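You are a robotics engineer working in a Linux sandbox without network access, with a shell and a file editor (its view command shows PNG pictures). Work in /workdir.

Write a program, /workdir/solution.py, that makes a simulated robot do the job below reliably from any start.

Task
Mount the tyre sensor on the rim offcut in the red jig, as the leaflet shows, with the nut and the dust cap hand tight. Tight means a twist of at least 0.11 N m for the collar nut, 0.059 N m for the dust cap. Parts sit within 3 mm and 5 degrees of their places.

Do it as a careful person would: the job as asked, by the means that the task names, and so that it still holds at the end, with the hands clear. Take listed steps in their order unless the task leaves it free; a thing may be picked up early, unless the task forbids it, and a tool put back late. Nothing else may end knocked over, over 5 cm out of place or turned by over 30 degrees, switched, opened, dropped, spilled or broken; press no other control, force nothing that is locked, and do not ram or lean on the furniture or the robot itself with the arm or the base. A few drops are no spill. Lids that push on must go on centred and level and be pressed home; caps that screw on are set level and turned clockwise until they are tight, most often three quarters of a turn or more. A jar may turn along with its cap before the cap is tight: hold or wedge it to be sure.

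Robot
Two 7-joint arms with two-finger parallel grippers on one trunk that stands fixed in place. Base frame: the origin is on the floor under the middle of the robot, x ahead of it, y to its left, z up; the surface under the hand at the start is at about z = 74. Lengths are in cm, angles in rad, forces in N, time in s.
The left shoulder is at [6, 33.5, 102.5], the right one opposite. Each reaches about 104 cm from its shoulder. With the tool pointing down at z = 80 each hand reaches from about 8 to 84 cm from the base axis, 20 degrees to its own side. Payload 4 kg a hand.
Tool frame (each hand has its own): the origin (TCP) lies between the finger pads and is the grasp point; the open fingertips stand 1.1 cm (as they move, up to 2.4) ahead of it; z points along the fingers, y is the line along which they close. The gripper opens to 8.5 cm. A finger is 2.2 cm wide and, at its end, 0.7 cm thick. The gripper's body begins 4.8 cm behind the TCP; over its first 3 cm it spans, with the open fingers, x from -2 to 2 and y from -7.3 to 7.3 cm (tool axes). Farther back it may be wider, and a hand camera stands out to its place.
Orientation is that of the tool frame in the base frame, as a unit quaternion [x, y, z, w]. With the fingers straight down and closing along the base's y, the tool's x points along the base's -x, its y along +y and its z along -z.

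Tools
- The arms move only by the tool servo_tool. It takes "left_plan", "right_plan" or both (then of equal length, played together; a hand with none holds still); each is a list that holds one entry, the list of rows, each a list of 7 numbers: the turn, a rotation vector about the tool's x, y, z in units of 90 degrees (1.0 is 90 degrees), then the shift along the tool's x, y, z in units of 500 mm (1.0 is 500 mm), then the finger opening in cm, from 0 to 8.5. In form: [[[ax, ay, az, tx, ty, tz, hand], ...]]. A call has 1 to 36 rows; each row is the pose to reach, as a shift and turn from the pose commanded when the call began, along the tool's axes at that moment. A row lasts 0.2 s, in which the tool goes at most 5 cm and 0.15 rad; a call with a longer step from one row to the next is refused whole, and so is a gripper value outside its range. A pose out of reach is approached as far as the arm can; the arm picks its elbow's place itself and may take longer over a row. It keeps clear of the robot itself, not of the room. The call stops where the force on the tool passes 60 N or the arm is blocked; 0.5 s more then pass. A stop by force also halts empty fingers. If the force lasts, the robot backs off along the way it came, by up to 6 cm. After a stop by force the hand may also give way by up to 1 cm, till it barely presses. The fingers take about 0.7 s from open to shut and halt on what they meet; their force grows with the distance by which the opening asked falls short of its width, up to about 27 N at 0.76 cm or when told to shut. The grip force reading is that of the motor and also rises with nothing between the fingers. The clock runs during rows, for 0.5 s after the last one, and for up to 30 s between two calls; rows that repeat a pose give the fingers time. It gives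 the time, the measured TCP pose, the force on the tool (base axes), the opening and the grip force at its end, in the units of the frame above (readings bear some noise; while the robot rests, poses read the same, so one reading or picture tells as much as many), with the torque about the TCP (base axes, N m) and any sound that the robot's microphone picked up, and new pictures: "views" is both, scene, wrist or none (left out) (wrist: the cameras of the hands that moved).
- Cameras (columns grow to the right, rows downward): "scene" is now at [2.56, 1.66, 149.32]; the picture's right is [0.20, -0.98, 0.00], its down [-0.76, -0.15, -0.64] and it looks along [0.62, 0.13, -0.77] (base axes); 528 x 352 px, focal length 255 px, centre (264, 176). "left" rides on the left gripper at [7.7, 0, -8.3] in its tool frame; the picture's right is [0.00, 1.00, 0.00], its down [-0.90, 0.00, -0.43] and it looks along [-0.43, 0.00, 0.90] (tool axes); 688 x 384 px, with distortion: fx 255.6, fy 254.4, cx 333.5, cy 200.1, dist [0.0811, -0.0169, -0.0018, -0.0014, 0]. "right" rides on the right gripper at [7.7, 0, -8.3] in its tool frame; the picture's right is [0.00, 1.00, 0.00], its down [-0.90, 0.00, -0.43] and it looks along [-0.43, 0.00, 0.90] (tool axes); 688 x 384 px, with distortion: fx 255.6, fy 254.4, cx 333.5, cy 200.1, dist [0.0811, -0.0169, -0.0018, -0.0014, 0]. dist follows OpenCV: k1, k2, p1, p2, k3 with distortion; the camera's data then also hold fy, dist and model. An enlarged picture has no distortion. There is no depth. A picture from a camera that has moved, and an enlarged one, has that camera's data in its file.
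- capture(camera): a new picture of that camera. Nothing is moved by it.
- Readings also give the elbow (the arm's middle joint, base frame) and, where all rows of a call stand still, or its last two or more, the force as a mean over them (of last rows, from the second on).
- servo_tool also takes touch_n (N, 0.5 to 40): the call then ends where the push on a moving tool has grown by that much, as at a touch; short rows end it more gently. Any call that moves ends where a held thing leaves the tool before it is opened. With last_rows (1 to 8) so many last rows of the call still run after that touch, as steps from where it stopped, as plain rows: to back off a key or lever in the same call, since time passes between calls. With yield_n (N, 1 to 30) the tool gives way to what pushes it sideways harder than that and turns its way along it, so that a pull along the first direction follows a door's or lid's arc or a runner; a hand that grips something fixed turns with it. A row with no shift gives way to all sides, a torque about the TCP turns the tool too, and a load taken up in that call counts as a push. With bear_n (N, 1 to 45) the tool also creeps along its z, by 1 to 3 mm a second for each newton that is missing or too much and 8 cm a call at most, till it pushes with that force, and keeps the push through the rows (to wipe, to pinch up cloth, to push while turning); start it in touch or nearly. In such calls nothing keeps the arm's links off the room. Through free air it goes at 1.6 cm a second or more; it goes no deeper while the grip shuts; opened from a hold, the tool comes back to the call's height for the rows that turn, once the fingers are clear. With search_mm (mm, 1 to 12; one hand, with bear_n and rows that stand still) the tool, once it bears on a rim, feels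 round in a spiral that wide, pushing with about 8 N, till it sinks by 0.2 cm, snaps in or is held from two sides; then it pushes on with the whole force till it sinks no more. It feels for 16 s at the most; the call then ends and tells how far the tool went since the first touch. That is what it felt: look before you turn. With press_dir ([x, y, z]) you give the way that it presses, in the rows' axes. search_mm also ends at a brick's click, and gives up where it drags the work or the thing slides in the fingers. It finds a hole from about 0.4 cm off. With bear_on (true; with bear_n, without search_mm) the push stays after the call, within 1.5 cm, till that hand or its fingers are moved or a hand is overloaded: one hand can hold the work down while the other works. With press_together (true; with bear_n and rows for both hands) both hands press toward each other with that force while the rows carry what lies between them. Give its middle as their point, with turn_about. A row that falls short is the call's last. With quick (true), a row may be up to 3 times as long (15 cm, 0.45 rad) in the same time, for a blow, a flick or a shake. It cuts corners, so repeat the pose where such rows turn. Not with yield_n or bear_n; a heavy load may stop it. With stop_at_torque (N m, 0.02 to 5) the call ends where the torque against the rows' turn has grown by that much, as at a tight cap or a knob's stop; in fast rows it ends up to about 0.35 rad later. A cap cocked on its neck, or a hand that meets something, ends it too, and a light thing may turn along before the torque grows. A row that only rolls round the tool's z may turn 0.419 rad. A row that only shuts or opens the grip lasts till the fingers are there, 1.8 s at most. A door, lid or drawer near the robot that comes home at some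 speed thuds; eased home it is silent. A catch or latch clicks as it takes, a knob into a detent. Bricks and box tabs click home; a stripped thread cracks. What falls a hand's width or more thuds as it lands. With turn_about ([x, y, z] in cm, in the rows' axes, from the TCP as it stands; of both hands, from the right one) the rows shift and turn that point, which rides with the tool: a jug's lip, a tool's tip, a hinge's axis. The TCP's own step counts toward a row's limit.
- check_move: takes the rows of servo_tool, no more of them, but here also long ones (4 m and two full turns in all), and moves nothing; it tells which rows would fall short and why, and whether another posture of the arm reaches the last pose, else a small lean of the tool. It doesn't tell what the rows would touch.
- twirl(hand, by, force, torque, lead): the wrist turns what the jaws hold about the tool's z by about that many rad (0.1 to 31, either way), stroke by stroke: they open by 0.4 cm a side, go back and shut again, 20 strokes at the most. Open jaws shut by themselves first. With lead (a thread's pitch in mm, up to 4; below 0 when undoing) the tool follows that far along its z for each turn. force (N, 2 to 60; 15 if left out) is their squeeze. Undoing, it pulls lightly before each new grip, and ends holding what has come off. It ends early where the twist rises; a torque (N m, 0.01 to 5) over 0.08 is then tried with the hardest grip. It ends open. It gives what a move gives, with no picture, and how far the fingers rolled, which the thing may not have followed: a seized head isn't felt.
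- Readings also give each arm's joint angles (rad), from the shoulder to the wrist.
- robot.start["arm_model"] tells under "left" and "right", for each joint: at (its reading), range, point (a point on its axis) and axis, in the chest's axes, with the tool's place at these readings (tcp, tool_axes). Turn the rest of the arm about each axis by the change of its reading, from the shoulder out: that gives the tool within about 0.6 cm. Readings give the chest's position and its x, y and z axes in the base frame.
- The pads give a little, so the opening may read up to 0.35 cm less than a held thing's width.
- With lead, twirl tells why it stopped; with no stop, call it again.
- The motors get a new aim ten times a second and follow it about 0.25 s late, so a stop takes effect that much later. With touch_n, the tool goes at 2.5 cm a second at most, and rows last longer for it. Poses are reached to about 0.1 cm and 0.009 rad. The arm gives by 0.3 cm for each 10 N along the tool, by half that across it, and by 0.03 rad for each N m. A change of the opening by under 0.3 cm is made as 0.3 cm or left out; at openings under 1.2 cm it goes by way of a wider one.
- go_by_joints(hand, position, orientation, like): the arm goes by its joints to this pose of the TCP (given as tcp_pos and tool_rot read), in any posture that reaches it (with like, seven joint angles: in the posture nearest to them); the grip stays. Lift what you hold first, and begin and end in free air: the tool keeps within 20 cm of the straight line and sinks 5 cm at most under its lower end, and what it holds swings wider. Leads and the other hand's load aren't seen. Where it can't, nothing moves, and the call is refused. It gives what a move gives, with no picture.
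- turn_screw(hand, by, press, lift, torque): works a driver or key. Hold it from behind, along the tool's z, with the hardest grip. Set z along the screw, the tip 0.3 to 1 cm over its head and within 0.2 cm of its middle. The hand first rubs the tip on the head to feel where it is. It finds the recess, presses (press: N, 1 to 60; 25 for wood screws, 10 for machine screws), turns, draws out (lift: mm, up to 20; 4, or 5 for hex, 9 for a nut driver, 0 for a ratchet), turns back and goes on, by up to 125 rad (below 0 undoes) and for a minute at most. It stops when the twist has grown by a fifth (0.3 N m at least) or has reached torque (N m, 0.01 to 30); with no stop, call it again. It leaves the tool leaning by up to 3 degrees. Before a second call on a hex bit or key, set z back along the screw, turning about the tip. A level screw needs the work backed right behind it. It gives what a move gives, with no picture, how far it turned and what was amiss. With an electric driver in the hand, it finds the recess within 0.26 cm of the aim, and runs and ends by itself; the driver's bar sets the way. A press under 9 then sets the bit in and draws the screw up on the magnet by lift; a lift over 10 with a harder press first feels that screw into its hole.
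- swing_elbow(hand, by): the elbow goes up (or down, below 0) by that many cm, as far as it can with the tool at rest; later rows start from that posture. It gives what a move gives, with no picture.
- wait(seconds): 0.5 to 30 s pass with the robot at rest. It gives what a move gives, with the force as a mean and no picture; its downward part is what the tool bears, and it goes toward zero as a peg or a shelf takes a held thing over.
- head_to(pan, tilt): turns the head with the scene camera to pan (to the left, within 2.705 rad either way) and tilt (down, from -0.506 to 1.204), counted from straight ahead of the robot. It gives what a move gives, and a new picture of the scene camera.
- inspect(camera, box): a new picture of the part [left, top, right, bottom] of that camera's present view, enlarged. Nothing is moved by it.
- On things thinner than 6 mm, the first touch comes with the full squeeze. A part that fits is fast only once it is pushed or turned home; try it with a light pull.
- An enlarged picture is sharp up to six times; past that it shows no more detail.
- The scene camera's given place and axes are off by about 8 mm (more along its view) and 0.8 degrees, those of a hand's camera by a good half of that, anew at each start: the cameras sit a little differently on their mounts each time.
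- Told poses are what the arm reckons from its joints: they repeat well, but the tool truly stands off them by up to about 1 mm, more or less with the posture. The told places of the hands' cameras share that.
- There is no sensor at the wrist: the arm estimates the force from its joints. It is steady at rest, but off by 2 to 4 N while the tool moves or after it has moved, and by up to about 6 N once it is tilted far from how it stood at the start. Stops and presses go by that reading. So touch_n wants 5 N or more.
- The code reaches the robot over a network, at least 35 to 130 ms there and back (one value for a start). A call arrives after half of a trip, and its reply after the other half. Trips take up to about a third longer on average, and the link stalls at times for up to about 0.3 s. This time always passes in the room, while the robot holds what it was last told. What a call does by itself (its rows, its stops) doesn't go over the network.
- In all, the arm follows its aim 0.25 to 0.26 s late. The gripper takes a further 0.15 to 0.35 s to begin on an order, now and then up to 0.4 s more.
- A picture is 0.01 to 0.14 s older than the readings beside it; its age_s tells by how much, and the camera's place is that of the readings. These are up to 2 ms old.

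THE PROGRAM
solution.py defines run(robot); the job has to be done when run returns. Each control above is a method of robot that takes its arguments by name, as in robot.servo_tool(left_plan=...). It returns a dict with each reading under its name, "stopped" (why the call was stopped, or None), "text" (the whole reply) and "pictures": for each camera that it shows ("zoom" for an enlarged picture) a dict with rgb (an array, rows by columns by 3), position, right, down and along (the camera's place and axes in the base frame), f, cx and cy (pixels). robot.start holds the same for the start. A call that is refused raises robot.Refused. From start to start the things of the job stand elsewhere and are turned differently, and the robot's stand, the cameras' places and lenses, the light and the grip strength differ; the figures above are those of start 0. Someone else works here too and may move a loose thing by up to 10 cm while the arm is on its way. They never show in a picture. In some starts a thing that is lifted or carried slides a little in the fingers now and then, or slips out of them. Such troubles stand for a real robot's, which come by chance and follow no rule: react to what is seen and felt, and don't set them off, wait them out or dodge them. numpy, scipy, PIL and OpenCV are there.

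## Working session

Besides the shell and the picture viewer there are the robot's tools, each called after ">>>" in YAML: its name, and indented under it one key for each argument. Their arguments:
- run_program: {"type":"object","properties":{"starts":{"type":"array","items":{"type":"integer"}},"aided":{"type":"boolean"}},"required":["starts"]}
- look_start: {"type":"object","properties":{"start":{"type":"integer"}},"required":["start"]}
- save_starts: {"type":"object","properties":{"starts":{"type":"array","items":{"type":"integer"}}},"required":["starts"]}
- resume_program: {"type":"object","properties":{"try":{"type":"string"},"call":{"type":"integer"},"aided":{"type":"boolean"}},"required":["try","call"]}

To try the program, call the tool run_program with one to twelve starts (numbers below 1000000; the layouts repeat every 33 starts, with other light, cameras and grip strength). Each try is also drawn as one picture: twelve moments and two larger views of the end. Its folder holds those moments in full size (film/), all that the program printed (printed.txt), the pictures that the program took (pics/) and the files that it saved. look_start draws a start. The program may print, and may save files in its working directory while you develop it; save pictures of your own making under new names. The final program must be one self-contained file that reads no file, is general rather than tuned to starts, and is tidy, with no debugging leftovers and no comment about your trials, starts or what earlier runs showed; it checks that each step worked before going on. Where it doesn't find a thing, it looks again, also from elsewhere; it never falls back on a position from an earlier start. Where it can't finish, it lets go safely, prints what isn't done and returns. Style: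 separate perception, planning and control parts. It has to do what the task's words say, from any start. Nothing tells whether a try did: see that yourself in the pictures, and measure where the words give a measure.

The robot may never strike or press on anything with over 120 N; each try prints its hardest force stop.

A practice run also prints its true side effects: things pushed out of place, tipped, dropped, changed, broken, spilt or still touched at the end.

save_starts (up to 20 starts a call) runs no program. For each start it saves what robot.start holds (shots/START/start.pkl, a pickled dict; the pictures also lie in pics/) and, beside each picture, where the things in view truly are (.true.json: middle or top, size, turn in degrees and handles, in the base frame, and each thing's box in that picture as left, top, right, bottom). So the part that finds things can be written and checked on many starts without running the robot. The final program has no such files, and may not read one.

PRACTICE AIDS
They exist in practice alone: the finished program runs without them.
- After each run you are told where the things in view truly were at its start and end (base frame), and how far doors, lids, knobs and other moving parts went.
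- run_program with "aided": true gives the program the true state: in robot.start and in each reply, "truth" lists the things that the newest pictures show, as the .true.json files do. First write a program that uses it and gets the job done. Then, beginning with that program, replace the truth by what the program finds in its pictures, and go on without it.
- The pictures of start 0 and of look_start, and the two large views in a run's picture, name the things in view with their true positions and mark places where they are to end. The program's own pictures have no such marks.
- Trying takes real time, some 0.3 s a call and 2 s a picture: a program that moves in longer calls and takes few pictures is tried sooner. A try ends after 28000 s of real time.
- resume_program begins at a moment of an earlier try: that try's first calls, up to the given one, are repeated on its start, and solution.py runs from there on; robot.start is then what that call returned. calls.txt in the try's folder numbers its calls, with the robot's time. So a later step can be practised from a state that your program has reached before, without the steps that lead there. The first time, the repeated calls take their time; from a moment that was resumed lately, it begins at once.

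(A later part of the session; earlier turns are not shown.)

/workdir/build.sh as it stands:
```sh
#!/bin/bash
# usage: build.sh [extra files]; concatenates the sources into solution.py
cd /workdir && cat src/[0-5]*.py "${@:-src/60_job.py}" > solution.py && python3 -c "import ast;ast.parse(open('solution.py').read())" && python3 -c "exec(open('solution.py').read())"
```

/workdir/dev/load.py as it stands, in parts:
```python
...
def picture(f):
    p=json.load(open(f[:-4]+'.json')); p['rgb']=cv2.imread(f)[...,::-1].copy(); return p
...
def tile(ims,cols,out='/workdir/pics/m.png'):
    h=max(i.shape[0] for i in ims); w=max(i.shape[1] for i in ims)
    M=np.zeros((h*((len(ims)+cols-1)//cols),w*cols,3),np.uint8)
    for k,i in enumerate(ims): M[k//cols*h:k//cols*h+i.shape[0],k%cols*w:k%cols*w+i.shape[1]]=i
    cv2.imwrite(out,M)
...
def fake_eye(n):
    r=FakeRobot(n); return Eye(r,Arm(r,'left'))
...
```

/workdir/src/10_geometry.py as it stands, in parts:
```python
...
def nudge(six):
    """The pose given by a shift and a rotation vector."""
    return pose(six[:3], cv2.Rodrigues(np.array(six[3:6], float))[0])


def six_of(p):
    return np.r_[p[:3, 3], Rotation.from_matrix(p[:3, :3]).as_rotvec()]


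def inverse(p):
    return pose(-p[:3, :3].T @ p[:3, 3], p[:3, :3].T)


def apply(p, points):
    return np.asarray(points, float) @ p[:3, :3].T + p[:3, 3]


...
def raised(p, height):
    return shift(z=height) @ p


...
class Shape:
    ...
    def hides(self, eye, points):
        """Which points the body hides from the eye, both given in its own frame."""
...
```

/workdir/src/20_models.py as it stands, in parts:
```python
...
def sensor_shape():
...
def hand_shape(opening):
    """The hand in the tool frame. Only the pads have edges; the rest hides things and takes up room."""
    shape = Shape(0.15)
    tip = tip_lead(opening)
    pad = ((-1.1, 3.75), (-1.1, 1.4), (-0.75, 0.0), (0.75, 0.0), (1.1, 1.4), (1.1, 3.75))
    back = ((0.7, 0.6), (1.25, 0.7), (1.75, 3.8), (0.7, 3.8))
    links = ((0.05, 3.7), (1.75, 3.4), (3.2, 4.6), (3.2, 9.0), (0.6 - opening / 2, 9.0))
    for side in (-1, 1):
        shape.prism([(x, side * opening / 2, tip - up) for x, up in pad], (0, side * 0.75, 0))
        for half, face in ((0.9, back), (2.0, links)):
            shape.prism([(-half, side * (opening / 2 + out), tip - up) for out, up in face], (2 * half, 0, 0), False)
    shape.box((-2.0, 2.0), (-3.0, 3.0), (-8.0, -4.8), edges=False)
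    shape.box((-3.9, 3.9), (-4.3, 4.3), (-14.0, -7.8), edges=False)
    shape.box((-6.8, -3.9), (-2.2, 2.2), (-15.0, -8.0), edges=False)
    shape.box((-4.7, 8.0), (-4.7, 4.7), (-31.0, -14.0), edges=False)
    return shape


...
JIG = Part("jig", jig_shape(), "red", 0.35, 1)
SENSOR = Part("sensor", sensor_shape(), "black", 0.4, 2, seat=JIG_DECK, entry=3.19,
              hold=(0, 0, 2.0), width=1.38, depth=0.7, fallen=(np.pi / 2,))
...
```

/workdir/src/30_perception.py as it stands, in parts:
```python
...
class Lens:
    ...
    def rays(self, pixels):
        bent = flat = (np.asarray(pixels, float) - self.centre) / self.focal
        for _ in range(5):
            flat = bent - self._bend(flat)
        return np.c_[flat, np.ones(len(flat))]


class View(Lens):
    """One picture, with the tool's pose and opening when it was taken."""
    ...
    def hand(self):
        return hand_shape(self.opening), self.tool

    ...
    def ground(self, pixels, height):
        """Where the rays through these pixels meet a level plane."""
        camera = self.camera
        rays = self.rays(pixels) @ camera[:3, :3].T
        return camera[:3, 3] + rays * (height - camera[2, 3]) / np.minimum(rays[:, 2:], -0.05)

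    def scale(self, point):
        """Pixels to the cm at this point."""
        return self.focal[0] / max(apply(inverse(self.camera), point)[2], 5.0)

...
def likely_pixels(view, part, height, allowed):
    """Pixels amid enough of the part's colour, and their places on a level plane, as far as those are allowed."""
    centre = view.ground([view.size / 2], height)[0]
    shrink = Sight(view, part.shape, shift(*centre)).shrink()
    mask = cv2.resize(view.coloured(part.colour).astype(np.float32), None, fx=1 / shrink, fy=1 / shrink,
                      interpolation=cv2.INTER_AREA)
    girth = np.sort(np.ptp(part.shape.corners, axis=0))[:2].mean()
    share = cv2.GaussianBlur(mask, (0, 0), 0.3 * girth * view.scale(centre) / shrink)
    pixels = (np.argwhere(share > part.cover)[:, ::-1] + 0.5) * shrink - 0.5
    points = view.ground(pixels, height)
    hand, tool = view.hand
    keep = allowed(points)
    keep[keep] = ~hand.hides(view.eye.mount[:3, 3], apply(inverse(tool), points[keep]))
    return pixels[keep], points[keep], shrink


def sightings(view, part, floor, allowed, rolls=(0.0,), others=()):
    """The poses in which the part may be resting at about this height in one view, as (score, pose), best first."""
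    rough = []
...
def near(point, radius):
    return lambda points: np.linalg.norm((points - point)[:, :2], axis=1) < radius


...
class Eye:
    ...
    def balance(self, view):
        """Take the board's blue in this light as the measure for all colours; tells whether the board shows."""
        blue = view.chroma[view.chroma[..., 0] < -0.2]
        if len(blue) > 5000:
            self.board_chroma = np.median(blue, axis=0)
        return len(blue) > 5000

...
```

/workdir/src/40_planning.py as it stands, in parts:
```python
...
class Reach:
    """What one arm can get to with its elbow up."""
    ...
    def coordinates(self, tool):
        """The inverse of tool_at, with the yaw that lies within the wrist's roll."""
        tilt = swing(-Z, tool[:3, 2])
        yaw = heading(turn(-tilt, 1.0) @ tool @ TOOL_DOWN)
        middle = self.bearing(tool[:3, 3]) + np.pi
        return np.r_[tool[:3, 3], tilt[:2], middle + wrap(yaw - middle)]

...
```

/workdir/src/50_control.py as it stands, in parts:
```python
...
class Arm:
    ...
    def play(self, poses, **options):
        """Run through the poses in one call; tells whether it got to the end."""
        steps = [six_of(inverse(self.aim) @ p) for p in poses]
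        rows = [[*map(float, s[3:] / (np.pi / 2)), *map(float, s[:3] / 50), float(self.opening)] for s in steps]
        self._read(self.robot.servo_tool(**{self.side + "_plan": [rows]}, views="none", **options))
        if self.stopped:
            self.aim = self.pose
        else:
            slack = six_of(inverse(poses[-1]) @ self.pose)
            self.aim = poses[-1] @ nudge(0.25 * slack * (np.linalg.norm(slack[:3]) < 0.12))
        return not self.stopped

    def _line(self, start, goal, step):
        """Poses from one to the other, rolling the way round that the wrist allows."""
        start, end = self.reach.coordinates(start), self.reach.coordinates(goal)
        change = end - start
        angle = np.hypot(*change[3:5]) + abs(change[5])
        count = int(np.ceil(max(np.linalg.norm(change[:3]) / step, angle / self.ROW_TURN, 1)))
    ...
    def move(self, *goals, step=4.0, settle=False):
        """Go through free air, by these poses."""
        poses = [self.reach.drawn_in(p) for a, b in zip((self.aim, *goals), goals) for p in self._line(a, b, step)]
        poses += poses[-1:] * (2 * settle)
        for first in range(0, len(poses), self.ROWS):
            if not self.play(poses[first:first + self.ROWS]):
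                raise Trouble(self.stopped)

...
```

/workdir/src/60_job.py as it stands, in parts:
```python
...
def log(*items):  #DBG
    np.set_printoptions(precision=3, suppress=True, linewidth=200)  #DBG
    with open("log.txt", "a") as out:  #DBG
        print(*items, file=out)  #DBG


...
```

```bash
cd /workdir && cat src/60_job.py; cat dev/load.py; cat runs/023_start1/log.txt; ls runs/023_start1 runs/023_start1/pics
```

```text
# ======================================================================================
# The job.
# ======================================================================================

TABLE, BOARD_THICKNESS = 74.0, 1.07
SEEN = 0.42  # the least score that counts as seeing a part
TILES = [(u, v, u + 268, v + 150) for v in (0, 126) for u in (0, 210, 420)]


class Job:
    def __init__(self, robot):
        self.robot = robot
        self.arm = Arm(robot, "left")
        self.eye = Eye(robot, self.arm)
        self.scene = Scene(TABLE + BOARD_THICKNESS)
        self.planner = Planner(self.arm.reach, self.scene)
        self.holding = None

    # ---- Getting about ----

    def travel(self, goal):
        """Up to a height that clears everything, across, and down to the goal."""
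        height = self.scene.level + self.scene.TRAVEL
        way = [raised(p, height - p[2, 3]) for p in (self.arm.aim, goal) if p[2, 3] < height - 0.2]
        self.arm.move(*way, goal, settle=True)

    def park_right_arm(self):
        right = Arm(self.robot, "right")
        start = right.aim
        right.play([shift(-1.6 * k, -3.4 * k, 0.4 * k) @ start @ turn(Z, 0.1 * k) for k in range(1, 6)])

    # ---- Finding things ----

    def overview(self, station):
        self.travel(station)
        view = self.eye.whole()
        if not self.eye.balance(view):
            return None
        self.scene.add_board(blue_ground(view, self.scene.level))
        return view

    def get_bearings(self):
        """Find the jig, learn the camera's mount and the board's height from it, and note where the parts lie."""
        scene, eye = self.scene, self.eye
        for station in self.planner.stations(eye.mount):
            whole = self.overview(station)
            found = sightings(whole, JIG, scene.level, scene.in_work_area) if whole else []
            if not found or found[0][0] < SEEN:
                continue
            tiles = [eye.zoom(box) for box in TILES]
            if self.calibrate_on_jig(found[0][1]):
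                break
        else:
            raise Trouble("the jig is nowhere to be seen")
        scene.board = None
        scene.add_board(blue_ground(whole, scene.level))
        clutter = pegs_and_holders(whole, scene.level)
        scene.clutter = clutter[scene.beyond_board(clutter) < -1.0]
        for part in (RIM, SENSOR, GROMMET, NUT, CAP):
            found = self.candidates(part, whole, tiles, (0.0,))
            log("survey", part.name, [(round(s, 2), p[:3, 3]) for s, p in found[:3]])  #DBG
            if found:
                scene.loose[part] = found[0][1]

    def calibrate_on_jig(self, guess):
        middle, views, places = apply(guess, (0, 0, 2.5)), [], []
        self.arm.opening = 5.0
        for roll, pitch in ((0.0, 0.45), (-1.3, 0.2), (-2.4, -0.3), (1.3, 0.0), (2.4, -0.35)):
            self.travel(self.planner.around(middle, roll, pitch))
            view = self.eye.look(np.vstack([apply(guess, JIG.shape.corners), apply(self.arm.pose, (0, 0, 2))]), 1.5)
            found = sightings(view, JIG, self.scene.level, near(middle, 2.4))
            log("calib view", [round(s, 2) for s, _ in found])  #DBG
            if found and found[0][0] > SEEN:
                views.append(view)
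                places.append(facing_front([view], found[0][1]))
        if len(views) < 4:
            return False
        score, jig = self.eye.calibrate(views, places)
        log("calibrated", round(score, 2), six_of(inverse(self.eye.told_mount) @ self.eye.mount), six_of(jig))  #DBG
        self.scene.jig, self.scene.level = jig, jig[2, 3]
        return score > SEEN

    def candidates(self, part, whole, tiles, rolls):
        scene = self.scene
        others = scene.bodies(but=(part,))
        found = [item for view in ([whole] if part.radius > 2 else tiles)
                 for item in sightings(view, part, scene.level, scene.in_work_area, rolls, others)]
        return [item for item in best_first(found) if item[0] > SEEN]

    def close_look(self, part, guess, rolls):
        """The pose of a loose part near the guess, from two views; None if it isn't there."""
        scene, middle, views, places = self.scene, apply(guess, part.middle), [], []
        others = scene.bodies(but=(part,))
        for aside in (-5.5, 5.5):
            self.travel(self.planner.overhead(self.eye.mount, middle, 25.5, aside))
            views.append(self.eye.look(apply(guess, part.shape.corners), 2.0))
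            found = sightings(views[-1], part, scene.level, near(middle, 2.4), rolls, others)
            log("close look", part.name, [round(s, 2) for s, _ in found])  #DBG
            if not found or found[0][0] < SEEN:
                return None
            places.append(found[0][1])
        score, place = refine(views, part, triangulated(views, part, places), (0.2, 0.2, 0.2, 0.03, 0.03, 0.05), others)
        log("  stereo", round(score, 2), six_of(raised(place, -scene.level)))  #DBG
        return place if score > SEEN else None

    def find(self, part):
        """Look closely where the part was last seen; failing that, look all over for it."""
        scene, rolls = self.scene, (0.0,)
        place = self.close_look(part, scene.loose[part], rolls) if part in scene.loose else None
        for station in self.planner.stations(self.eye.mount):
            if place is not None:
                break
            whole = self.overview(station)
            if whole is None:
                continue
            tiles = [self.eye.zoom(box) for box in TILES] if part.radius < 2 else []
            for score, guess in self.candidates(part, whole, tiles, (0.0, *part.fallen))[:2]:
                log("candidate", part.name, round(score, 2), six_of(guess))  #DBG
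                place = self.close_look(part, guess, (0.0, *part.fallen))
                if place is not None:
                    break
        if place is None:
            scene.loose.pop(part, None)
            raise Trouble(f"the {part.name} is nowhere to be seen")
        scene.loose[part] = place
        return place

    def track_jig(self, views, others=()):
        """Fit the jig, with all that sits on it, to new views; tells whether it is still there."""
        riders = [(part.shape, inner) for part, inner in self.scene.seated.items()]
        score, jig = refine(views, JIG, self.scene.jig, (0.2, 0.2, 0.03, 0.003, 0.003, 0.02), others, riders, reaches=(12, 6, 3))
        log("  jig", round(score, 2), six_of(inverse(self.scene.jig) @ jig))  #DBG
        if score > SEEN - 0.1:
            self.scene.jig = jig
        return score > SEEN - 0.1

    # ---- Taking and setting down ----

    def pick_up(self, part):
        arm, scene = self.arm, self.scene
        place = self.find(part)
        if lean(place) > 0.3:
            raise Trouble(f"the {part.name} has fallen over")
        place = upright(place[:3, 3], heading(place))
        grasp = self.planner.taking(part, place)
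        arm.opening = open_width(part)
        self.travel(raised(place @ grasp, 3.0 if part is not SENSOR else 4.0))
        view = self.eye.look(apply(place, part.shape.corners), 0.8)
        score, seen = refine([view], part, place, (0.15, 0.15, 0.03, 0, 0, 0.03), reaches=(12, 6, 3))
        log("  pre-grasp", round(score, 2), six_of(inverse(place) @ seen), self.arm.reach.coordinates(seen @ grasp))  #DBG
        if score < SEEN:
            raise Trouble(f"the {part.name} is no longer where it was")
        tool = seen @ grasp
        if not self.lower(tool):
            raise Trouble(f"the fingers met something on the way to the {part.name}")
        arm.grip(0.0)
        log("  gripped", arm.width, six_of(inverse(tool) @ arm.pose), arm.force)  #DBG
        if abs(arm.width - part.width) > 0.3:
            raise Trouble(f"the fingers did not close on the {part.name}")
        self.holding, self.held = part, inverse(arm.pose) @ seen
        self.held[1, 3] -= apply(self.held, part.hold)[1]
        del scene.loose[part]
        arm.move(raised(arm.aim, 2.5), step=0.5)

    def lower(self, tool, force=7.0):
        """Feel down to a pose; tells whether the tool got there. A stop with nothing in the way is tried again."""
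        for _ in range(3):
            before = self.arm.pose[2, 3]
            if self.arm.feel(tool, force) or before - self.arm.pose[2, 3] < 0.1 or self.arm.force[2] > force:
                break
        log("  lowered", round(self.arm.pose[2, 3] - tool[2, 3], 2), self.arm.force, self.arm.stopped)  #DBG
        return self.arm.pose[2, 3] - tool[2, 3] < 0.2

    def sight_in(self, part):
        """Measure anew how the part lies in the fingers and where the jig stands."""
        arm, scene = self.arm, self.scene
        close = self.eye.look(apply(arm.pose @ self.held, part.shape.corners), 0.7)
        score, held = held_pose(close, part, self.held)
        log("  in hand", round(score, 2), six_of(held @ inverse(self.held)), (held - self.held)[:3, 3])  #DBG
        if score > SEEN - 0.1:
            self.held = held
        wide = self.eye.look(apply(scene.jig, JIG.shape.corners), 0.5)
        if not self.track_jig([wide], [(part.shape, wide.tool @ self.held)]):
            raise Trouble("the jig is no longer where it was")

    def set_on_jig(self, part):
        arm, scene = self.arm, self.scene
        rise = part.entry + 0.5 - part.seat
        for attempt in range(4):
            cost, target = self.planner.placing(part, self.held)
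            if target is None:
                raise Trouble(f"the {part.name} can't be set down as it is held")
            inner = inverse(scene.jig) @ target
            tool = target @ inverse(self.held)
            log("placing", part.name, round(cost, 2), arm.reach.coordinates(tool))  #DBG
            self.travel(raised(tool, max(scene.level + scene.TRAVEL - tool[2, 3], rise + 1.5)))
            self.sight_in(part)
            for _ in range(3):
                tool = scene.jig @ inner @ inverse(self.held)
                arm.move(raised(tool, rise + 1.0), raised(tool, rise), step=1.5, settle=True)
                self.sight_in(part)
                change = scene.jig @ inner @ inverse(self.held) @ inverse(tool)
                if np.linalg.norm((apply(change, target[:3, 3]) - target[:3, 3])[:2]) < 0.08 and lean(change) < 0.05:
                    break
            tool = scene.jig @ inner @ inverse(self.held)
            log("  hover off by", six_of(inverse(raised(tool, rise)) @ arm.pose))  #DBG
            self.lower(raised(tool, -0.5))
            above = (arm.pose @ self.held)[2, 3] - (scene.jig @ inner)[2, 3]
            log("  part above its seat by", round(above, 2))  #DBG
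            if above < 0.25:
                break
            arm.move(raised(tool, rise + 1.0), step=1.0)
        else:
            raise Trouble(f"the {part.name} won't go into its place")
        arm.move(raised(arm.pose, 0.0), step=1.0) if False else None
        arm.grip(open_width(part))
        self.holding = None
        scene.seated[part] = inner
        arm.move(raised(arm.pose, 3.0), step=1.0)

    # ---- Checking ----

    def check(self, part, height):
        """Look at the jig from two sides; tells whether the part sits there, level and at this height."""
        scene, views = self.scene, []
        middle = apply(scene.jig, (0, 0, 5.0))
        for roll in (-0.9, 0.9):
            self.travel(self.planner.around(middle, roll, 0.0, 11.5))
            views.append(self.eye.look(apply(scene.jig, JIG.shape.corners), 0.3))
            views.append(self.eye.look(apply(scene.jig, [(0, 0, 4.5), (0, 0, 9.7)]), 1.2))
        if not self.track_jig(views[::2]):
            raise Trouble("the jig is no longer where it was")
        for member in dict.fromkeys((SENSOR, part)):
            inner = scene.seated[member]
            if member in THREADS:
                inner = raised(inner, height - inner[2, 3])
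            spread = (0.1, 0.1, 0.15 if member is part else 0.02, 0.02, 0.02, 0.5 if member is NUT else 0.01)
            score, place = refine(views if member.radius > 2 else views[1::2], member, scene.jig @ inner, spread,
                                  scene.bodies(but=(member,)))
            scene.seated[member] = inverse(scene.jig) @ place
            log("  check", member.name, round(score, 2), six_of(scene.seated[member]))  #DBG
        inner = scene.seated[part]
        return score > SEEN - 0.1 and np.linalg.norm(inner[:3, 3] - (0, 0, height)) < 0.28 and lean(inner) < 0.07

    # ---- Screwing down ----

    def tighten(self, part):
        arm, thread = self.arm, THREADS[part]
        axis = self.scene.seat(part)[:3, 3]
        yaw = arm.reach.bearing(axis) + np.pi

        def grasp_at(drop, roll=0.0):
            return shift(*axis) @ shift(z=-drop) @ grasp_on(part, yaw + roll, 0.0)

        arm.opening = part.width + 1.2
        self.travel(raised(grasp_at(0.0), 2.5))
        if not self.lower(grasp_at(0.0)):
            raise Trouble(f"the fingers met something on the way to the {part.name}")
        travel = part.seat - thread.home
        for turns in range(2, 14, 2):
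            tight = arm.twirl(4 * np.pi, thread)
            log("  twirl", arm.stopped, six_of(inverse(grasp_at(0.0)) @ arm.pose)[:3])  #DBG
            arm.move(grasp_at(min(travel, turns * thread.lead / 10)), settle=True)
            if tight:
                break
        else:
            raise Trouble(f"the {part.name} does not get tight")
        arm.grip(0.0)
        widths = [arm.width]
        for roll in np.radians(np.arange(12, 100 if part is NUT else 40, 12)):
            arm.move(grasp_at(travel, -roll))
            widths.append(arm.width)
            if arm.width > min(widths) + 0.1:
                break
        log("  snug", widths)  #DBG
        arm.grip(part.width + 1.2)
        arm.move(raised(arm.aim, 3.0), step=1.0)

    def do(self):
        self.park_right_arm()
        self.get_bearings()
        for part in ORDER:
            for attempt in range(3):
                try:
                    self.pick_up(part)
                    self.set_on_jig(part)
                    break
                except Trouble as trouble:
                    log("TROUBLE", trouble, self.arm.width, self.arm.pose[:3, 3])  #DBG
                    if self.holding and self.arm.width > part.width - 0.3:
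                        return
                    self.holding = None
                    self.arm.grip(open_width(part))
            else:
                return
            if part in THREADS:
                self.tighten(part)
            log("CHECK", part.name, self.check(part, THREADS[part].home if part in THREADS else part.seat))  #DBG
        self.travel(raised(self.arm.aim, 8.0))


def log(*items):  #DBG
    np.set_printoptions(precision=3, suppress=True, linewidth=200)  #DBG
    with open("log.txt", "a") as out:  #DBG
        print(*items, file=out)  #DBG


def run(robot):
    Job(robot).do()
import glob,json,os,sys,time,pickle
import numpy as np, cv2
np.set_printoptions(precision=3,suppress=True,linewidth=200)
for f in sorted(glob.glob('/workdir/src/[0-5]*.py')): exec(open(f).read())
def picture(f):
    p=json.load(open(f[:-4]+'.json')); p['rgb']=cv2.imread(f)[...,::-1].copy(); return p
def truth(s):
    T={}
    for f in glob.glob(f'/workdir/shots/{s%33}/pics/*.true.json'):
        for t in json.load(open(f))['things']: T[t['name']]=t
    return T
def tile(ims,cols,out='/workdir/pics/m.png'):
    h=max(i.shape[0] for i in ims); w=max(i.shape[1] for i in ims)
    M=np.zeros((h*((len(ims)+cols-1)//cols),w*cols,3),np.uint8)
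    for k,i in enumerate(ims): M[k//cols*h:k//cols*h+i.shape[0],k%cols*w:k%cols*w+i.shape[1]]=i
    cv2.imwrite(out,M)
NAMES={JIG:'valve jig',SENSOR:'upright tyre sensor',GROMMET:'sealing grommet',RIM:'wheel rim offcut',NUT:'collar nut',CAP:'dust cap'}
class FakeRobot:
    def __init__(s,n): s.start=pickle.load(open(f'/workdir/shots/{n%33}/start.pkl','rb'))
def fake_eye(n):
    r=FakeRobot(n); return Eye(r,Arm(r,'left'))
def draw(sights,scale=1.0,crop=None,gamma=0.7):
    view=sights[0].view
    im=np.clip(255*(view.rgb[...,::-1]/255.)**gamma,0,255).astype(np.uint8)
    im=cv2.resize(im,None,fx=scale,fy=scale,interpolation=cv2.INTER_CUBIC); P=[]
    for t in sights:
        c,px,n=t.visible(); P.append(px)
        for p in px: cv2.circle(im,tuple(int(round(16*((a+.5)*scale-.5))) for a in p),12,(0,255,255),-1,cv2.LINE_AA,4)
    if crop and len(P[0]):
        c=((P[0].min(0)+P[0].max(0))/2*scale).astype(int); im=cv2.getRectSubPix(im,crop,(float(c[0]),float(c[1])))
    return im
calib view [0.78, 0.78, 0.16, 0.1]
calib view [0.78, 0.78, 0.28, 0.09]
calib view [0.72, 0.65, 0.52, 0.39]
calib view [0.72, 0.72, 0.29, 0.1]
calib view [0.7, 0.7, 0.7, 0.7]
calibrated 0.74 [-0.169 -0.272 -0.666  0.004  0.     0.005] [66.129  7.271 75.089  0.     0.    -0.319]
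survey rim [(0.77, array([70.616, 26.252, 75.523])), (0.77, array([70.586, 26.214, 75.596])), (0.77, array([70.632, 26.286, 75.471]))]
survey sensor [(0.58, array([59.968, 23.98 , 75.311]))]
survey grommet [(0.87, array([ 68.069, -12.36 ,  75.176])), (0.85, array([ 68.078, -12.403,  75.104])), (0.85, array([ 68.067, -12.395,  75.123]))]
survey collar nut [(0.76, array([ 59.177, -10.34 ,  74.817])), (0.76, array([ 59.186, -10.332,  74.83 ])), (0.56, array([47.769,  8.176, 75.043]))]
survey dust cap [(0.87, array([ 50.685, -11.773,  75.027])), (0.85, array([ 50.691, -11.769,  75.032]))]
close look sensor [0.82]
close look sensor [0.36]
candidate sensor 0.58 [59.987 24.138 75.111  0.017  0.004  1.565]
close look sensor [0.84, 0.33]
close look sensor [0.38, 0.24]
candidate sensor 0.45 [60.095 23.852 75.055 -0.003 -0.004  1.553]
close look sensor [0.83, 0.34]
close look sensor [0.36, 0.21]
candidate sensor 0.69 [60.022 23.929 75.055 -0.021 -0.005  1.576]
close look sensor [0.84, 0.34]
close look sensor [0.4, 0.23]
candidate sensor 0.45 [60.08  23.46  74.965 -0.01  -0.011  1.573]
close look sensor [0.83, 0.31]
close look sensor [0.37, 0.24]
candidate sensor 0.42 [59.928 23.377 75.177  0.001 -0.003  1.592]
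close look sensor [0.83, 0.32]
close look sensor [0.37, 0.27]
candidate sensor 0.7 [60.197 24.092 75.041 -0.024 -0.009  1.543]
close look sensor [0.85, 0.35]
close look sensor [0.4, 0.31]
candidate sensor 0.7 [60.237 24.141 74.98  -0.023 -0.009  1.544]
close look sensor [0.85, 0.32]
close look sensor [0.39, 0.32]
TROUBLE the sensor is nowhere to be seen 5.05 [55.5  19.23 89.11]
candidate sensor 0.69 [37.075 30.1   74.969  0.009  0.019  2.311]
close look sensor []
candidate sensor 0.49 [ 36.117 -18.882  75.02    0.008   0.004   0.856]
close look sensor []
candidate sensor 0.67 [33.642  7.954 74.961  0.008  0.017  2.318]
close look sensor []
candidate sensor 0.54 [33.13   8.511 74.977  0.003  0.006  2.304]
close look sensor []
candidate sensor 0.8 [32.486 38.542 74.97   0.001  0.     2.305]
close look sensor []
candidate sensor 0.59 [60.036 24.033 74.999 -0.006 -0.004  1.57 ]
close look sensor [0.74, 0.45, 0.12, 0.02]
close look sensor [0.71, 0.4, 0.26, 0.24]
  stereo 0.66 [60.02  23.949  0.089 -0.006 -0.     1.571]
  pre-grasp 0.21 [ 0.067  0.009  0.002  0.     0.    -0.   ] [60.011 24.017 78.928  0.    -0.     1.57 ]
TROUBLE the sensor is no longer where it was 2.83 [65.54 15.13 86.34]
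close look sensor [0.68, 0.47]
close look sensor [0.74]
  stereo 0.7 [59.996 23.958  0.055 -0.006  0.001  1.571]
  pre-grasp 0.21 [ 0.077 -0.02   0.002  0.     0.     0.001] [60.015 24.035 78.893  0.     0.     1.572]
TROUBLE the sensor is no longer where it was 2.83 [65.5  15.16 86.31]
runs/023_start1:
calls.txt
film
film.png
log.txt
pics
printed.txt
solution.py

runs/023_start1/pics:
000_left.json
000_left.png
000_right.json
000_right.png
000_scene.json
000_scene.png
005_left.json
005_left.png
006_zoom.json
006_zoom.png
008_zoom.json
008_zoom.png
009_zoom.json
009_zoom.png
010_zoom.json
010_zoom.png
011_zoom.json
011_zoom.png
012_zoom.json
012_zoom.png
014_zoom.json
014_zoom.png
017_zoom.json
017_zoom.png
019_zoom.json
019_zoom.png
023_zoom.json
023_zoom.png
026_zoom.json
026_zoom.png
030_zoom.json
030_zoom.png
032_zoom.json
032_zoom.png
035_left.json
035_left.png
037_zoom.json
037_zoom.png
040_zoom.json
040_zoom.png
042_left.json
042_left.png
045_zoom.json
045_zoom.png
047_zoom.json
047_zoom.png
049_left.json
049_left.png
052_zoom.json
052_zoom.png
054_zoom.json
054_zoom.png
057_left.json
057_left.png
060_zoom.json
060_zoom.png
062_zoom.json
062_zoom.png
064_left.json
064_left.png
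067_zoom.json
067_zoom.png
069_zoom.json
069_zoom.png
072_left.json
072_left.png
074_zoom.json
074_zoom.png
077_zoom.json
077_zoom.png
079_zoom.json
079_zoom.png
081_zoom.json
081_zoom.png
085_left.json
085_left.png
088_zoom.json
088_zoom.png
090_zoom.json
090_zoom.png
093_left.json
093_left.png
095_zoom.json
095_zoom.png
097_zoom.json
097_zoom.png
100_left.json
100_left.png
102_zoom.json
102_zoom.png
105_zoom.json
105_zoom.png
107_zoom.json
107_zoom.png
111_zoom.json
111_zoom.png
115_zoom.json
115_zoom.png
118_zoom.json
118_zoom.png
121_zoom.json
121_zoom.png
```

```bash
cd /workdir && cat runs/023_start1/calls.txt | cut -c1-170 | tail -22; cat mont.py; rm -f pics/m.png; python3 mont.py -r -c3 -s0.75 runs/023_start1/pics/{030,032,105,107,111,121}_zoom.png
```

```text
79 139.9 s inspect
80 142.8 s servo_tool
81 142.9 s capture
82 148.2 s servo_tool
83 148.2 s inspect
84 152.6 s servo_tool
85 152.7 s inspect
86 155.4 s servo_tool
87 155.5 s inspect
88 160.7 s servo_tool
89 161.5 s servo_tool
90 161.6 s inspect
91 162.4 s servo_tool
92 166.7 s servo_tool
93 167.5 s servo_tool
94 167.6 s inspect
95 169.8 s servo_tool
96 170.0 s inspect
97 174.6 s servo_tool
98 175.4 s servo_tool
99 175.5 s inspect
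100 176.3 s servo_tool
import sys
from PIL import Image, ImageDraw
def mont(files,out,cols=2,rot=False,scale=1.0):
    ims=[Image.open(f).convert('RGB') for f in files]
    if rot: ims=[i.rotate(180) for i in ims]
    if scale!=1: ims=[i.resize((int(i.width*scale),int(i.height*scale)),Image.LANCZOS) for i in ims]
    w=max(i.width for i in ims);h=max(i.height for i in ims)
    M=Image.new('RGB',(w*cols,h*((len(ims)+cols-1)//cols)))
    d=ImageDraw.Draw(M)
    for k,i in enumerate(ims):
        M.paste(i,((k%cols)*w,(k//cols)*h)); d.text(((k%cols)*w+3,(k//cols)*h+3),files[k].split('/')[-1] if len(set(f.split('/')[1] for f in files))==1 else files[k].split('/')[1]+' '+files[k].split('/')[-1],fill=(255,255,0))
    M.save(out)
if __name__=='__main__':
    a=sys.argv[1:]; cols=2; rot=False; scale=1.0
    while a[0].startswith('-'):
        o=a.pop(0)
        if o=='-r': rot=True
        elif o.startswith('-c'): cols=int(o[2:])
        elif o.startswith('-s'): scale=float(o[2:])
    mont(a,'pics/m.png',cols,rot,scale)
```

View /workdir/pics/m.png

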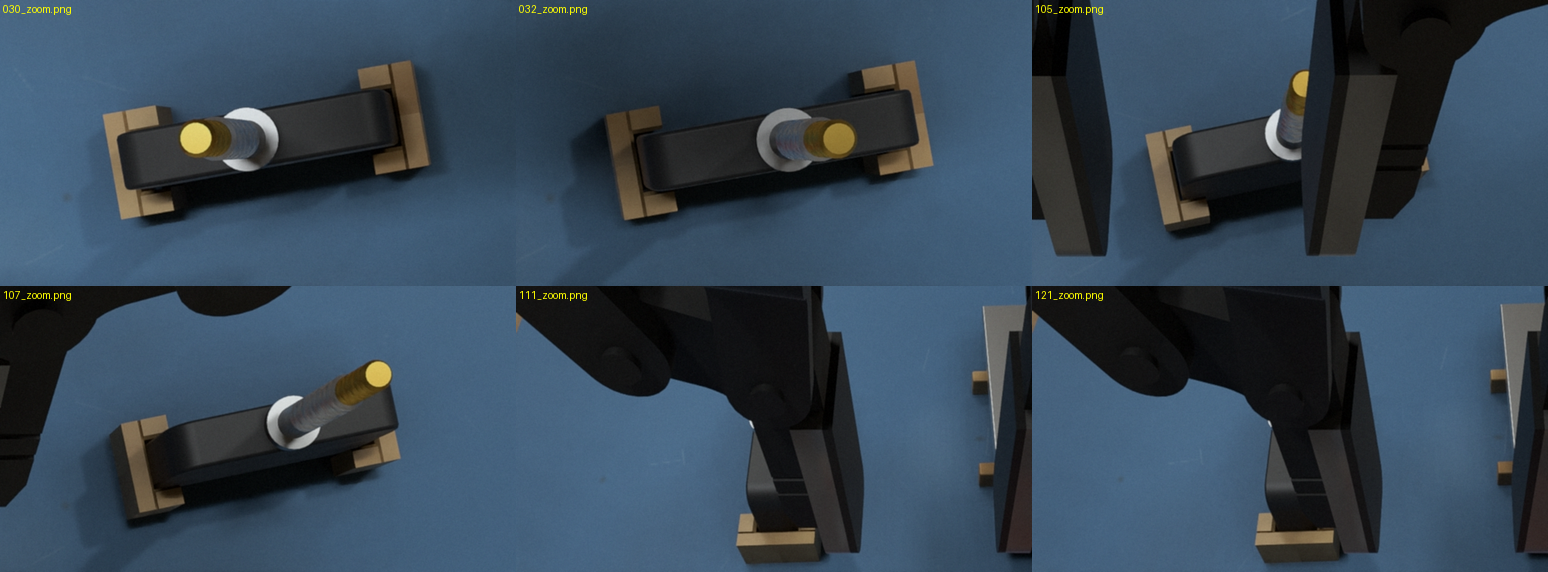

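```bash
cd /workdir && cat > dev/t1.py <<'EOF'
exec(open('/workdir/dev/load.py').read())
eye=fake_eye(1)
eye.mount=eye.told_mount@nudge([-0.169,-0.272,-0.666,0.004,0,0.005])
d='runs/023_start1/pics/'
for f in sorted(glob.glob(d+'*_left.png'))+[d+'105_zoom.png',d+'111_zoom.png']:
    v=View(picture(f),eye,5.0)
    print(f[-12:], Reach(eye.robot.start,'left').coordinates(v.tool))
EOF
python3 dev/t1.py; rm -f pics/m.png; python3 mont.py -r -c3 -s0.75 runs/023_start1/pics/{064,072,085,093,100}_left.png runs/023_start1/pics/074_zoom.png; cat dev/base.py | head -80
```

```text
000_left.png [ 42.32  17.97 110.49   0.    -0.     0.  ]
005_left.png [ 54.487   6.872 101.192  -0.003  -0.441   3.139]
035_left.png [ 54.243   6.803 100.572  -0.007  -0.435   3.138]
042_left.png [ 47.186 -11.185  96.585  -0.004  -0.44    3.141]
049_left.png [47.238 18.866 96.624 -0.001 -0.44   3.137]
057_left.png [57.137 -8.222 96.538 -0.004 -0.436  3.141]
064_left.png [57.241 15.752 96.557  0.001 -0.439  3.144]
072_left.png [35.2    3.802 96.637 -0.004 -0.436  3.142]
085_left.png [ 54.235   6.724 100.549  -0.004  -0.441   3.14 ]
093_left.png [ 49.699 -13.742  98.04    0.004  -0.435   3.148]
100_left.png [49.336 16.213 98.138  0.003 -0.436  3.153]
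105_zoom.png [62.934 21.061 92.491 -0.088 -0.426  2.938]
111_zoom.png [65.5   15.153 86.292  0.003  0.009  1.544]
import numpy as np, pickle, cv2, json
from scipy.spatial.transform import Rotation as Rot
np.set_printoptions(precision=3, suppress=True, linewidth=200)
DOWN=np.diag([-1.,1.,-1.])
def down(yaw=0., pitch=0.):
    return Rot.from_euler('z',yaw,degrees=True).as_matrix()@Rot.from_euler('y',-pitch,degrees=True).as_matrix()@DOWN
class Arm:
    def __init__(s,robot,side):
        s.robot=robot; s.side=side; s.take(robot.start); s.open=8.5
    def take(s,r):
        s.r=r
        s.p=np.array(r[s.side+'_tcp_pos'],float); s.R=Rot.from_quat(r[s.side+'_tool_rot']).as_matrix()
        s.f=np.array(r[s.side+'_contact_force']); s.w=r[s.side+'_width']; s.tq=np.array(r[s.side+'_wrist_torque'])
        s.q=np.array(r[s.side+'_joint angles'])
        return r
    def show(s,tag=''):
        print(tag,s.side,'t',s.r['time_s'],'p',s.p,'rv',np.degrees(Rot.from_matrix(s.R@DOWN.T).as_rotvec()),'f',s.f,'tq',s.tq,'w',s.w,s.r[s.side+'_finger_force'],'q',s.q,'stop',s.r['stopped'])
    def send(s,rows,views='none',**kw):
        return s.take(s.robot.servo_tool(**{s.side+'_plan':[rows]},views=views,**kw))
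    def move(s,p=None,R=None,w=None,step=4.,turn=0.14,hold=0,views='none',**kw):
        p=s.p if p is None else np.array(p,float); R=s.R if R is None else R
        if w is not None: s.open=w
        t=s.R.T@(p-s.p); rv=Rot.from_matrix(s.R.T@R).as_rotvec()
        n=int(max(1,np.ceil(np.linalg.norm(t)/step),np.ceil(np.linalg.norm(rv)/turn)))
        if n+hold>36:
            s.move(s.p+(p-s.p)/2,s.R@Rot.from_rotvec(rv/2).as_matrix(),step=step,turn=turn,**kw)
            return s.move(p,R,step=step,turn=turn,hold=hold,views=views,**kw)
        rows=[[*(rv*min(k/n,1)/(np.pi/2)),*(t*min(k/n,1)/50),s.open] for k in range(1,n+hold+1)]
        return s.send([[float(x) for x in r] for r in rows],views=views,**kw)
    def grip(s,w,**kw):
        s.open=w
        return s.send([[0,0,0,0,0,0,w]],**kw)
def project(pic,P):
    d=np.asarray(P,float)-pic['position']
    x=d@pic['right']/(d@pic['along']); y=d@pic['down']/(d@pic['along'])
    if 'dist' in pic:
        k1,k2,p1,p2,k3=pic['dist']; r2=x*x+y*y; g=1+k1*r2+k2*r2*r2+k3*r2**3
        x,y=x*g+2*p1*x*y+p2*(r2+2*x*x), y*g+p1*(r2+2*y*y)+2*p2*x*y
    return np.stack([pic['cx']+pic['f']*x,pic['cy']+pic.get('fy',pic['f'])*y],-1)
def zoom_at(robot,cam,pic,P,half):
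    u,v=project(pic,P); H,W=pic['rgb'].shape[:2]
    hw=half; hh=half*H/W
    u=np.clip(u,hw,W-hw); v=np.clip(v,hh,H-hh)
    return robot.inspect(camera=cam,box=[int(u-hw),int(v-hh),int(u+hw),int(v+hh)])['pictures']['zoom']
```

View /workdir/pics/m.png

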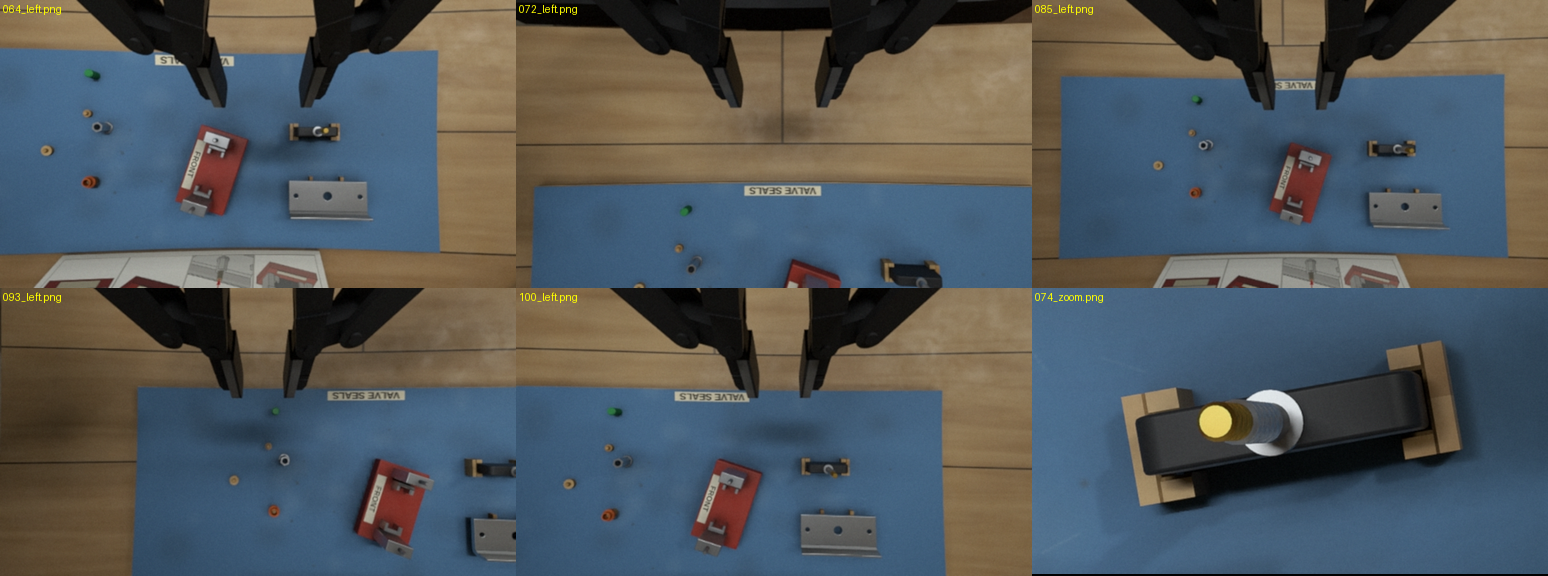

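```bash
cd /workdir && cat > dev/t2.py <<'EOF'
exec(open('/workdir/dev/load.py').read())
eye=fake_eye(1)
eye.mount=eye.told_mount@nudge([-0.169,-0.272,-0.666,0.004,0,0.005])
d='runs/023_start1/pics/'
ims=[]
for f,w in (('064_left',5.05),('093_left',2.83),('000_left',8.5)):
    v=View(picture(d+f+'.png'),eye,w)
    im=np.clip(255*(v.rgb[...,::-1]/255.)**0.6,0,255).astype(np.uint8)
    px=np.stack(np.meshgrid(np.arange(688),np.arange(384)),-1).reshape(-1,2)
    pts=v.lens_pts=apply(v.camera,v.rays(px)*40)
    hid=v.hand[0].hides(eye.mount[:3,3],apply(inverse(v.tool),pts)).reshape(384,688)
    cs=cv2.findContours(hid.astype(np.uint8),cv2.RETR_LIST,cv2.CHAIN_APPROX_NONE)[0]
    cv2.drawContours(im,cs,-1,(0,255,255),1)
    ims.append(im[150:])
tile(ims,2)
EOF
rm -f pics/m.png; python3 dev/t2.py
```

```text
(no output)
```

View /workdir/pics/m.png

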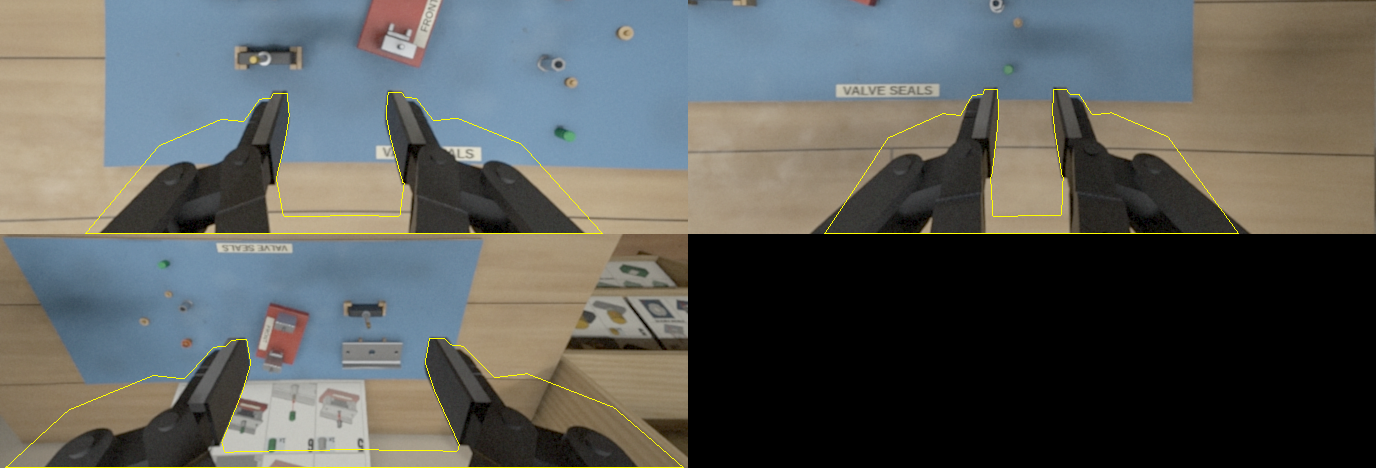

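```bash
cd /workdir && python3 - <<'EOF'
import re
def sub(f,a,b):
    s=open(f).read(); assert s.count(a)==1,(f,a,s.count(a)); open(f,'w').write(s.replace(a,b))
sub('src/20_models.py',"(3.2, 4.6), (3.2, 9.0), (0.6 - opening / 2, 9.0))","(3.2, 4.6), (max(3.2, 5.6 - opening / 2), 9.0), (0.6 - opening / 2, 9.0))")
sub('src/20_models.py','sensor_shape(), "black", 0.4,','sensor_shape(), "black", 0.22,')
sub('src/30_perception.py','''    girth = np.sort(np.ptp(part.shape.corners, axis=0))[:2].mean()
    share = cv2.GaussianBlur(mask, (0, 0), 0.3 * girth * view.scale(centre) / shrink)
    pixels = (np.argwhere(share > part.cover)[:, ::-1] + 0.5) * shrink - 0.5
    points = view.ground(pixels, height)
    hand, tool = view.hand
    keep = allowed(points)
    keep[keep] = ~hand.hides(view.eye.mount[:3, 3], apply(inverse(tool), points[keep]))
    return pixels[keep], points[keep], shrink
''','''    girth = np.sort(np.ptp(part.shape.corners, axis=0))[:2].mean()
    hand, tool = view.hand

    def places(chosen):
        pixels = (np.argwhere(chosen)[:, ::-1] + 0.5) * shrink - 0.5
        return pixels, view.ground(pixels, height)

    mask[mask > 0] *= ~hand.hides(view.eye.mount[:3, 3], apply(inverse(tool), places(mask > 0)[1]))
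    pixels, points = places(cv2.GaussianBlur(mask, (0, 0), 0.3 * girth * view.scale(centre) / shrink) > part.cover)
    keep = allowed(points)
    return pixels[keep], points[keep], shrink
''')
sub('src/50_control.py','''        if self.stopped:
            self.aim = self.pose
        else:
            slack = six_of(inverse(poses[-1]) @ self.pose)
            self.aim = poses[-1] @ nudge(0.25 * slack * (np.linalg.norm(slack[:3]) < 0.12))
        return not self.stopped
''','''        slack = six_of(inverse(poses[-1]) @ self.pose)
        if np.linalg.norm(slack[:3]) > 0.12 or np.linalg.norm(slack[3:]) > 0.012 or self.stopped:  #DBG
            log("      slack", len(poses), slack, self.force, self.stopped)  #DBG
        if self.stopped or np.linalg.norm(slack[:3]) > 0.6 or np.linalg.norm(slack[3:]) > 0.06:
            self.aim = self.pose
        else:
            self.aim = poses[-1] @ nudge(0.25 * slack * (np.linalg.norm(slack[:3]) < 0.12))
        return not self.stopped
''')
sub('src/60_job.py',"        arm.move(raised(arm.pose, 0.0), step=1.0) if False else None\n","")
EOF
cat > dev/t3.py <<'EOF'
exec(open('/workdir/dev/load.py').read())
eye=fake_eye(1)
eye.mount=eye.told_mount@nudge([-0.169,-0.272,-0.666,0.004,0,0.005])
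d='runs/023_start1/pics/'
eye.balance(View(picture(d+'005_left.png'),eye,5.0))
for f in ('030_zoom','032_zoom','040_zoom'):
    v=View(picture(d+f+'.png'),eye,5.05); t=time.time()
    print(f,[(round(s,2),p[:3,3]) for s,p in sightings(v,SENSOR,75.09,near(np.array([60,24,78.]),2.4))],time.time()-t)
for f,w in (('064_left',5.05),('093_left',2.83),('100_left',2.83)):
    v=View(picture(d+f+'.png'),eye,w); t=time.time()
    print(f,[(round(s,2),p[:3,3]) for s,p in sightings(v,SENSOR,75.09,lambda p:p[:,0]<80,(0,np.pi/2))],time.time()-t)
EOF
python3 dev/t3.py && ./build.sh
```

```text
030_zoom [(0.82, array([59.923, 23.967, 75.146])), (0.19, array([59.551, 22.799, 74.993]))] 0.5738089084625244
032_zoom [(0.82, array([59.964, 23.974, 75.358])), (0.5, array([59.974, 24.751, 74.763])), (0.22, array([58.941, 25.153, 74.992])), (0.16, array([58.817, 22.206, 74.994]))] 0.4799933433532715
040_zoom [(0.82, array([59.936, 23.971, 75.314])), (0.45, array([59.948, 25.253, 74.698])), (0.15, array([58.951, 25.241, 75.107])), (0.14, array([58.541, 22.626, 75.017]))] 0.4899897575378418
064_left [(0.67, array([59.944, 24.06 , 75.108])), (0.66, array([59.945, 24.046, 75.152])), (0.41, array([58.444, 23.29 , 75.839])), (0.37, array([64.419, 24.794, 75.922]))] 1.913482427597046
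093_left [(0.35, array([60.118, 23.409, 75.058])), (0.34, array([58.587, 23.664, 75.247])), (0.25, array([62.457, 24.185, 75.937])), (0.24, array([58.389, 24.685, 75.832]))] 1.7831549644470215
100_left [(0.6, array([60.03 , 24.028, 75.035])), (0.59, array([60.038, 24.038, 74.999])), (0.35, array([58.52 , 23.247, 75.9  ])), (0.27, array([59.766, 24.66 , 75.041]))] 1.951869010925293
```

>>> run_program:
  starts: [1]

```text
start 1: the program ran to its end; ended at 107 s after 74 calls; force stops 0; side effects: rim sensor is still touched; picture: runs/024_start1/film.png
truly, at the start (base frame, cm): valve jig middle [66.2, 7.3, 78.3], turned -18.0 degrees; upright tyre sensor middle [60.0, 24.0, 78.7], turned -90.0 degrees; sealing grommet middle [68.0, -12.0, 76.3], turned -90.0 degrees; wheel rim offcut middle [70.9, 26.0, 76.9], turned -90.0 degrees; collar nut middle [59.3, -10.2, 76.0], turned 140.0 degrees; dust cap middle [50.8, -11.8, 75.9], turned -101.0 degrees; blue parts board middle [63.0, 4.0, 75.1], turned -90.0 degrees
truly, at the end (base frame, cm): valve jig middle [66.2, 7.3, 78.3], turned -18.0 degrees; upright tyre sensor middle [66.4, 7.2, 83.6], turned -18.0 degrees; sealing grommet middle [68.0, -12.0, 76.3], turned -90.0 degrees; wheel rim offcut middle [70.9, 26.0, 76.9], turned -90.0 degrees; collar nut middle [59.3, -10.2, 76.0], turned 140.0 degrees; dust cap middle [50.8, -11.8, 75.9], turned -101.0 degrees; blue parts board middle [63.0, 4.0, 75.1], turned -90.0 degrees; valve mount leaflet middle [89.8, 4.0, 87.3], turned -90.0 degrees
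```

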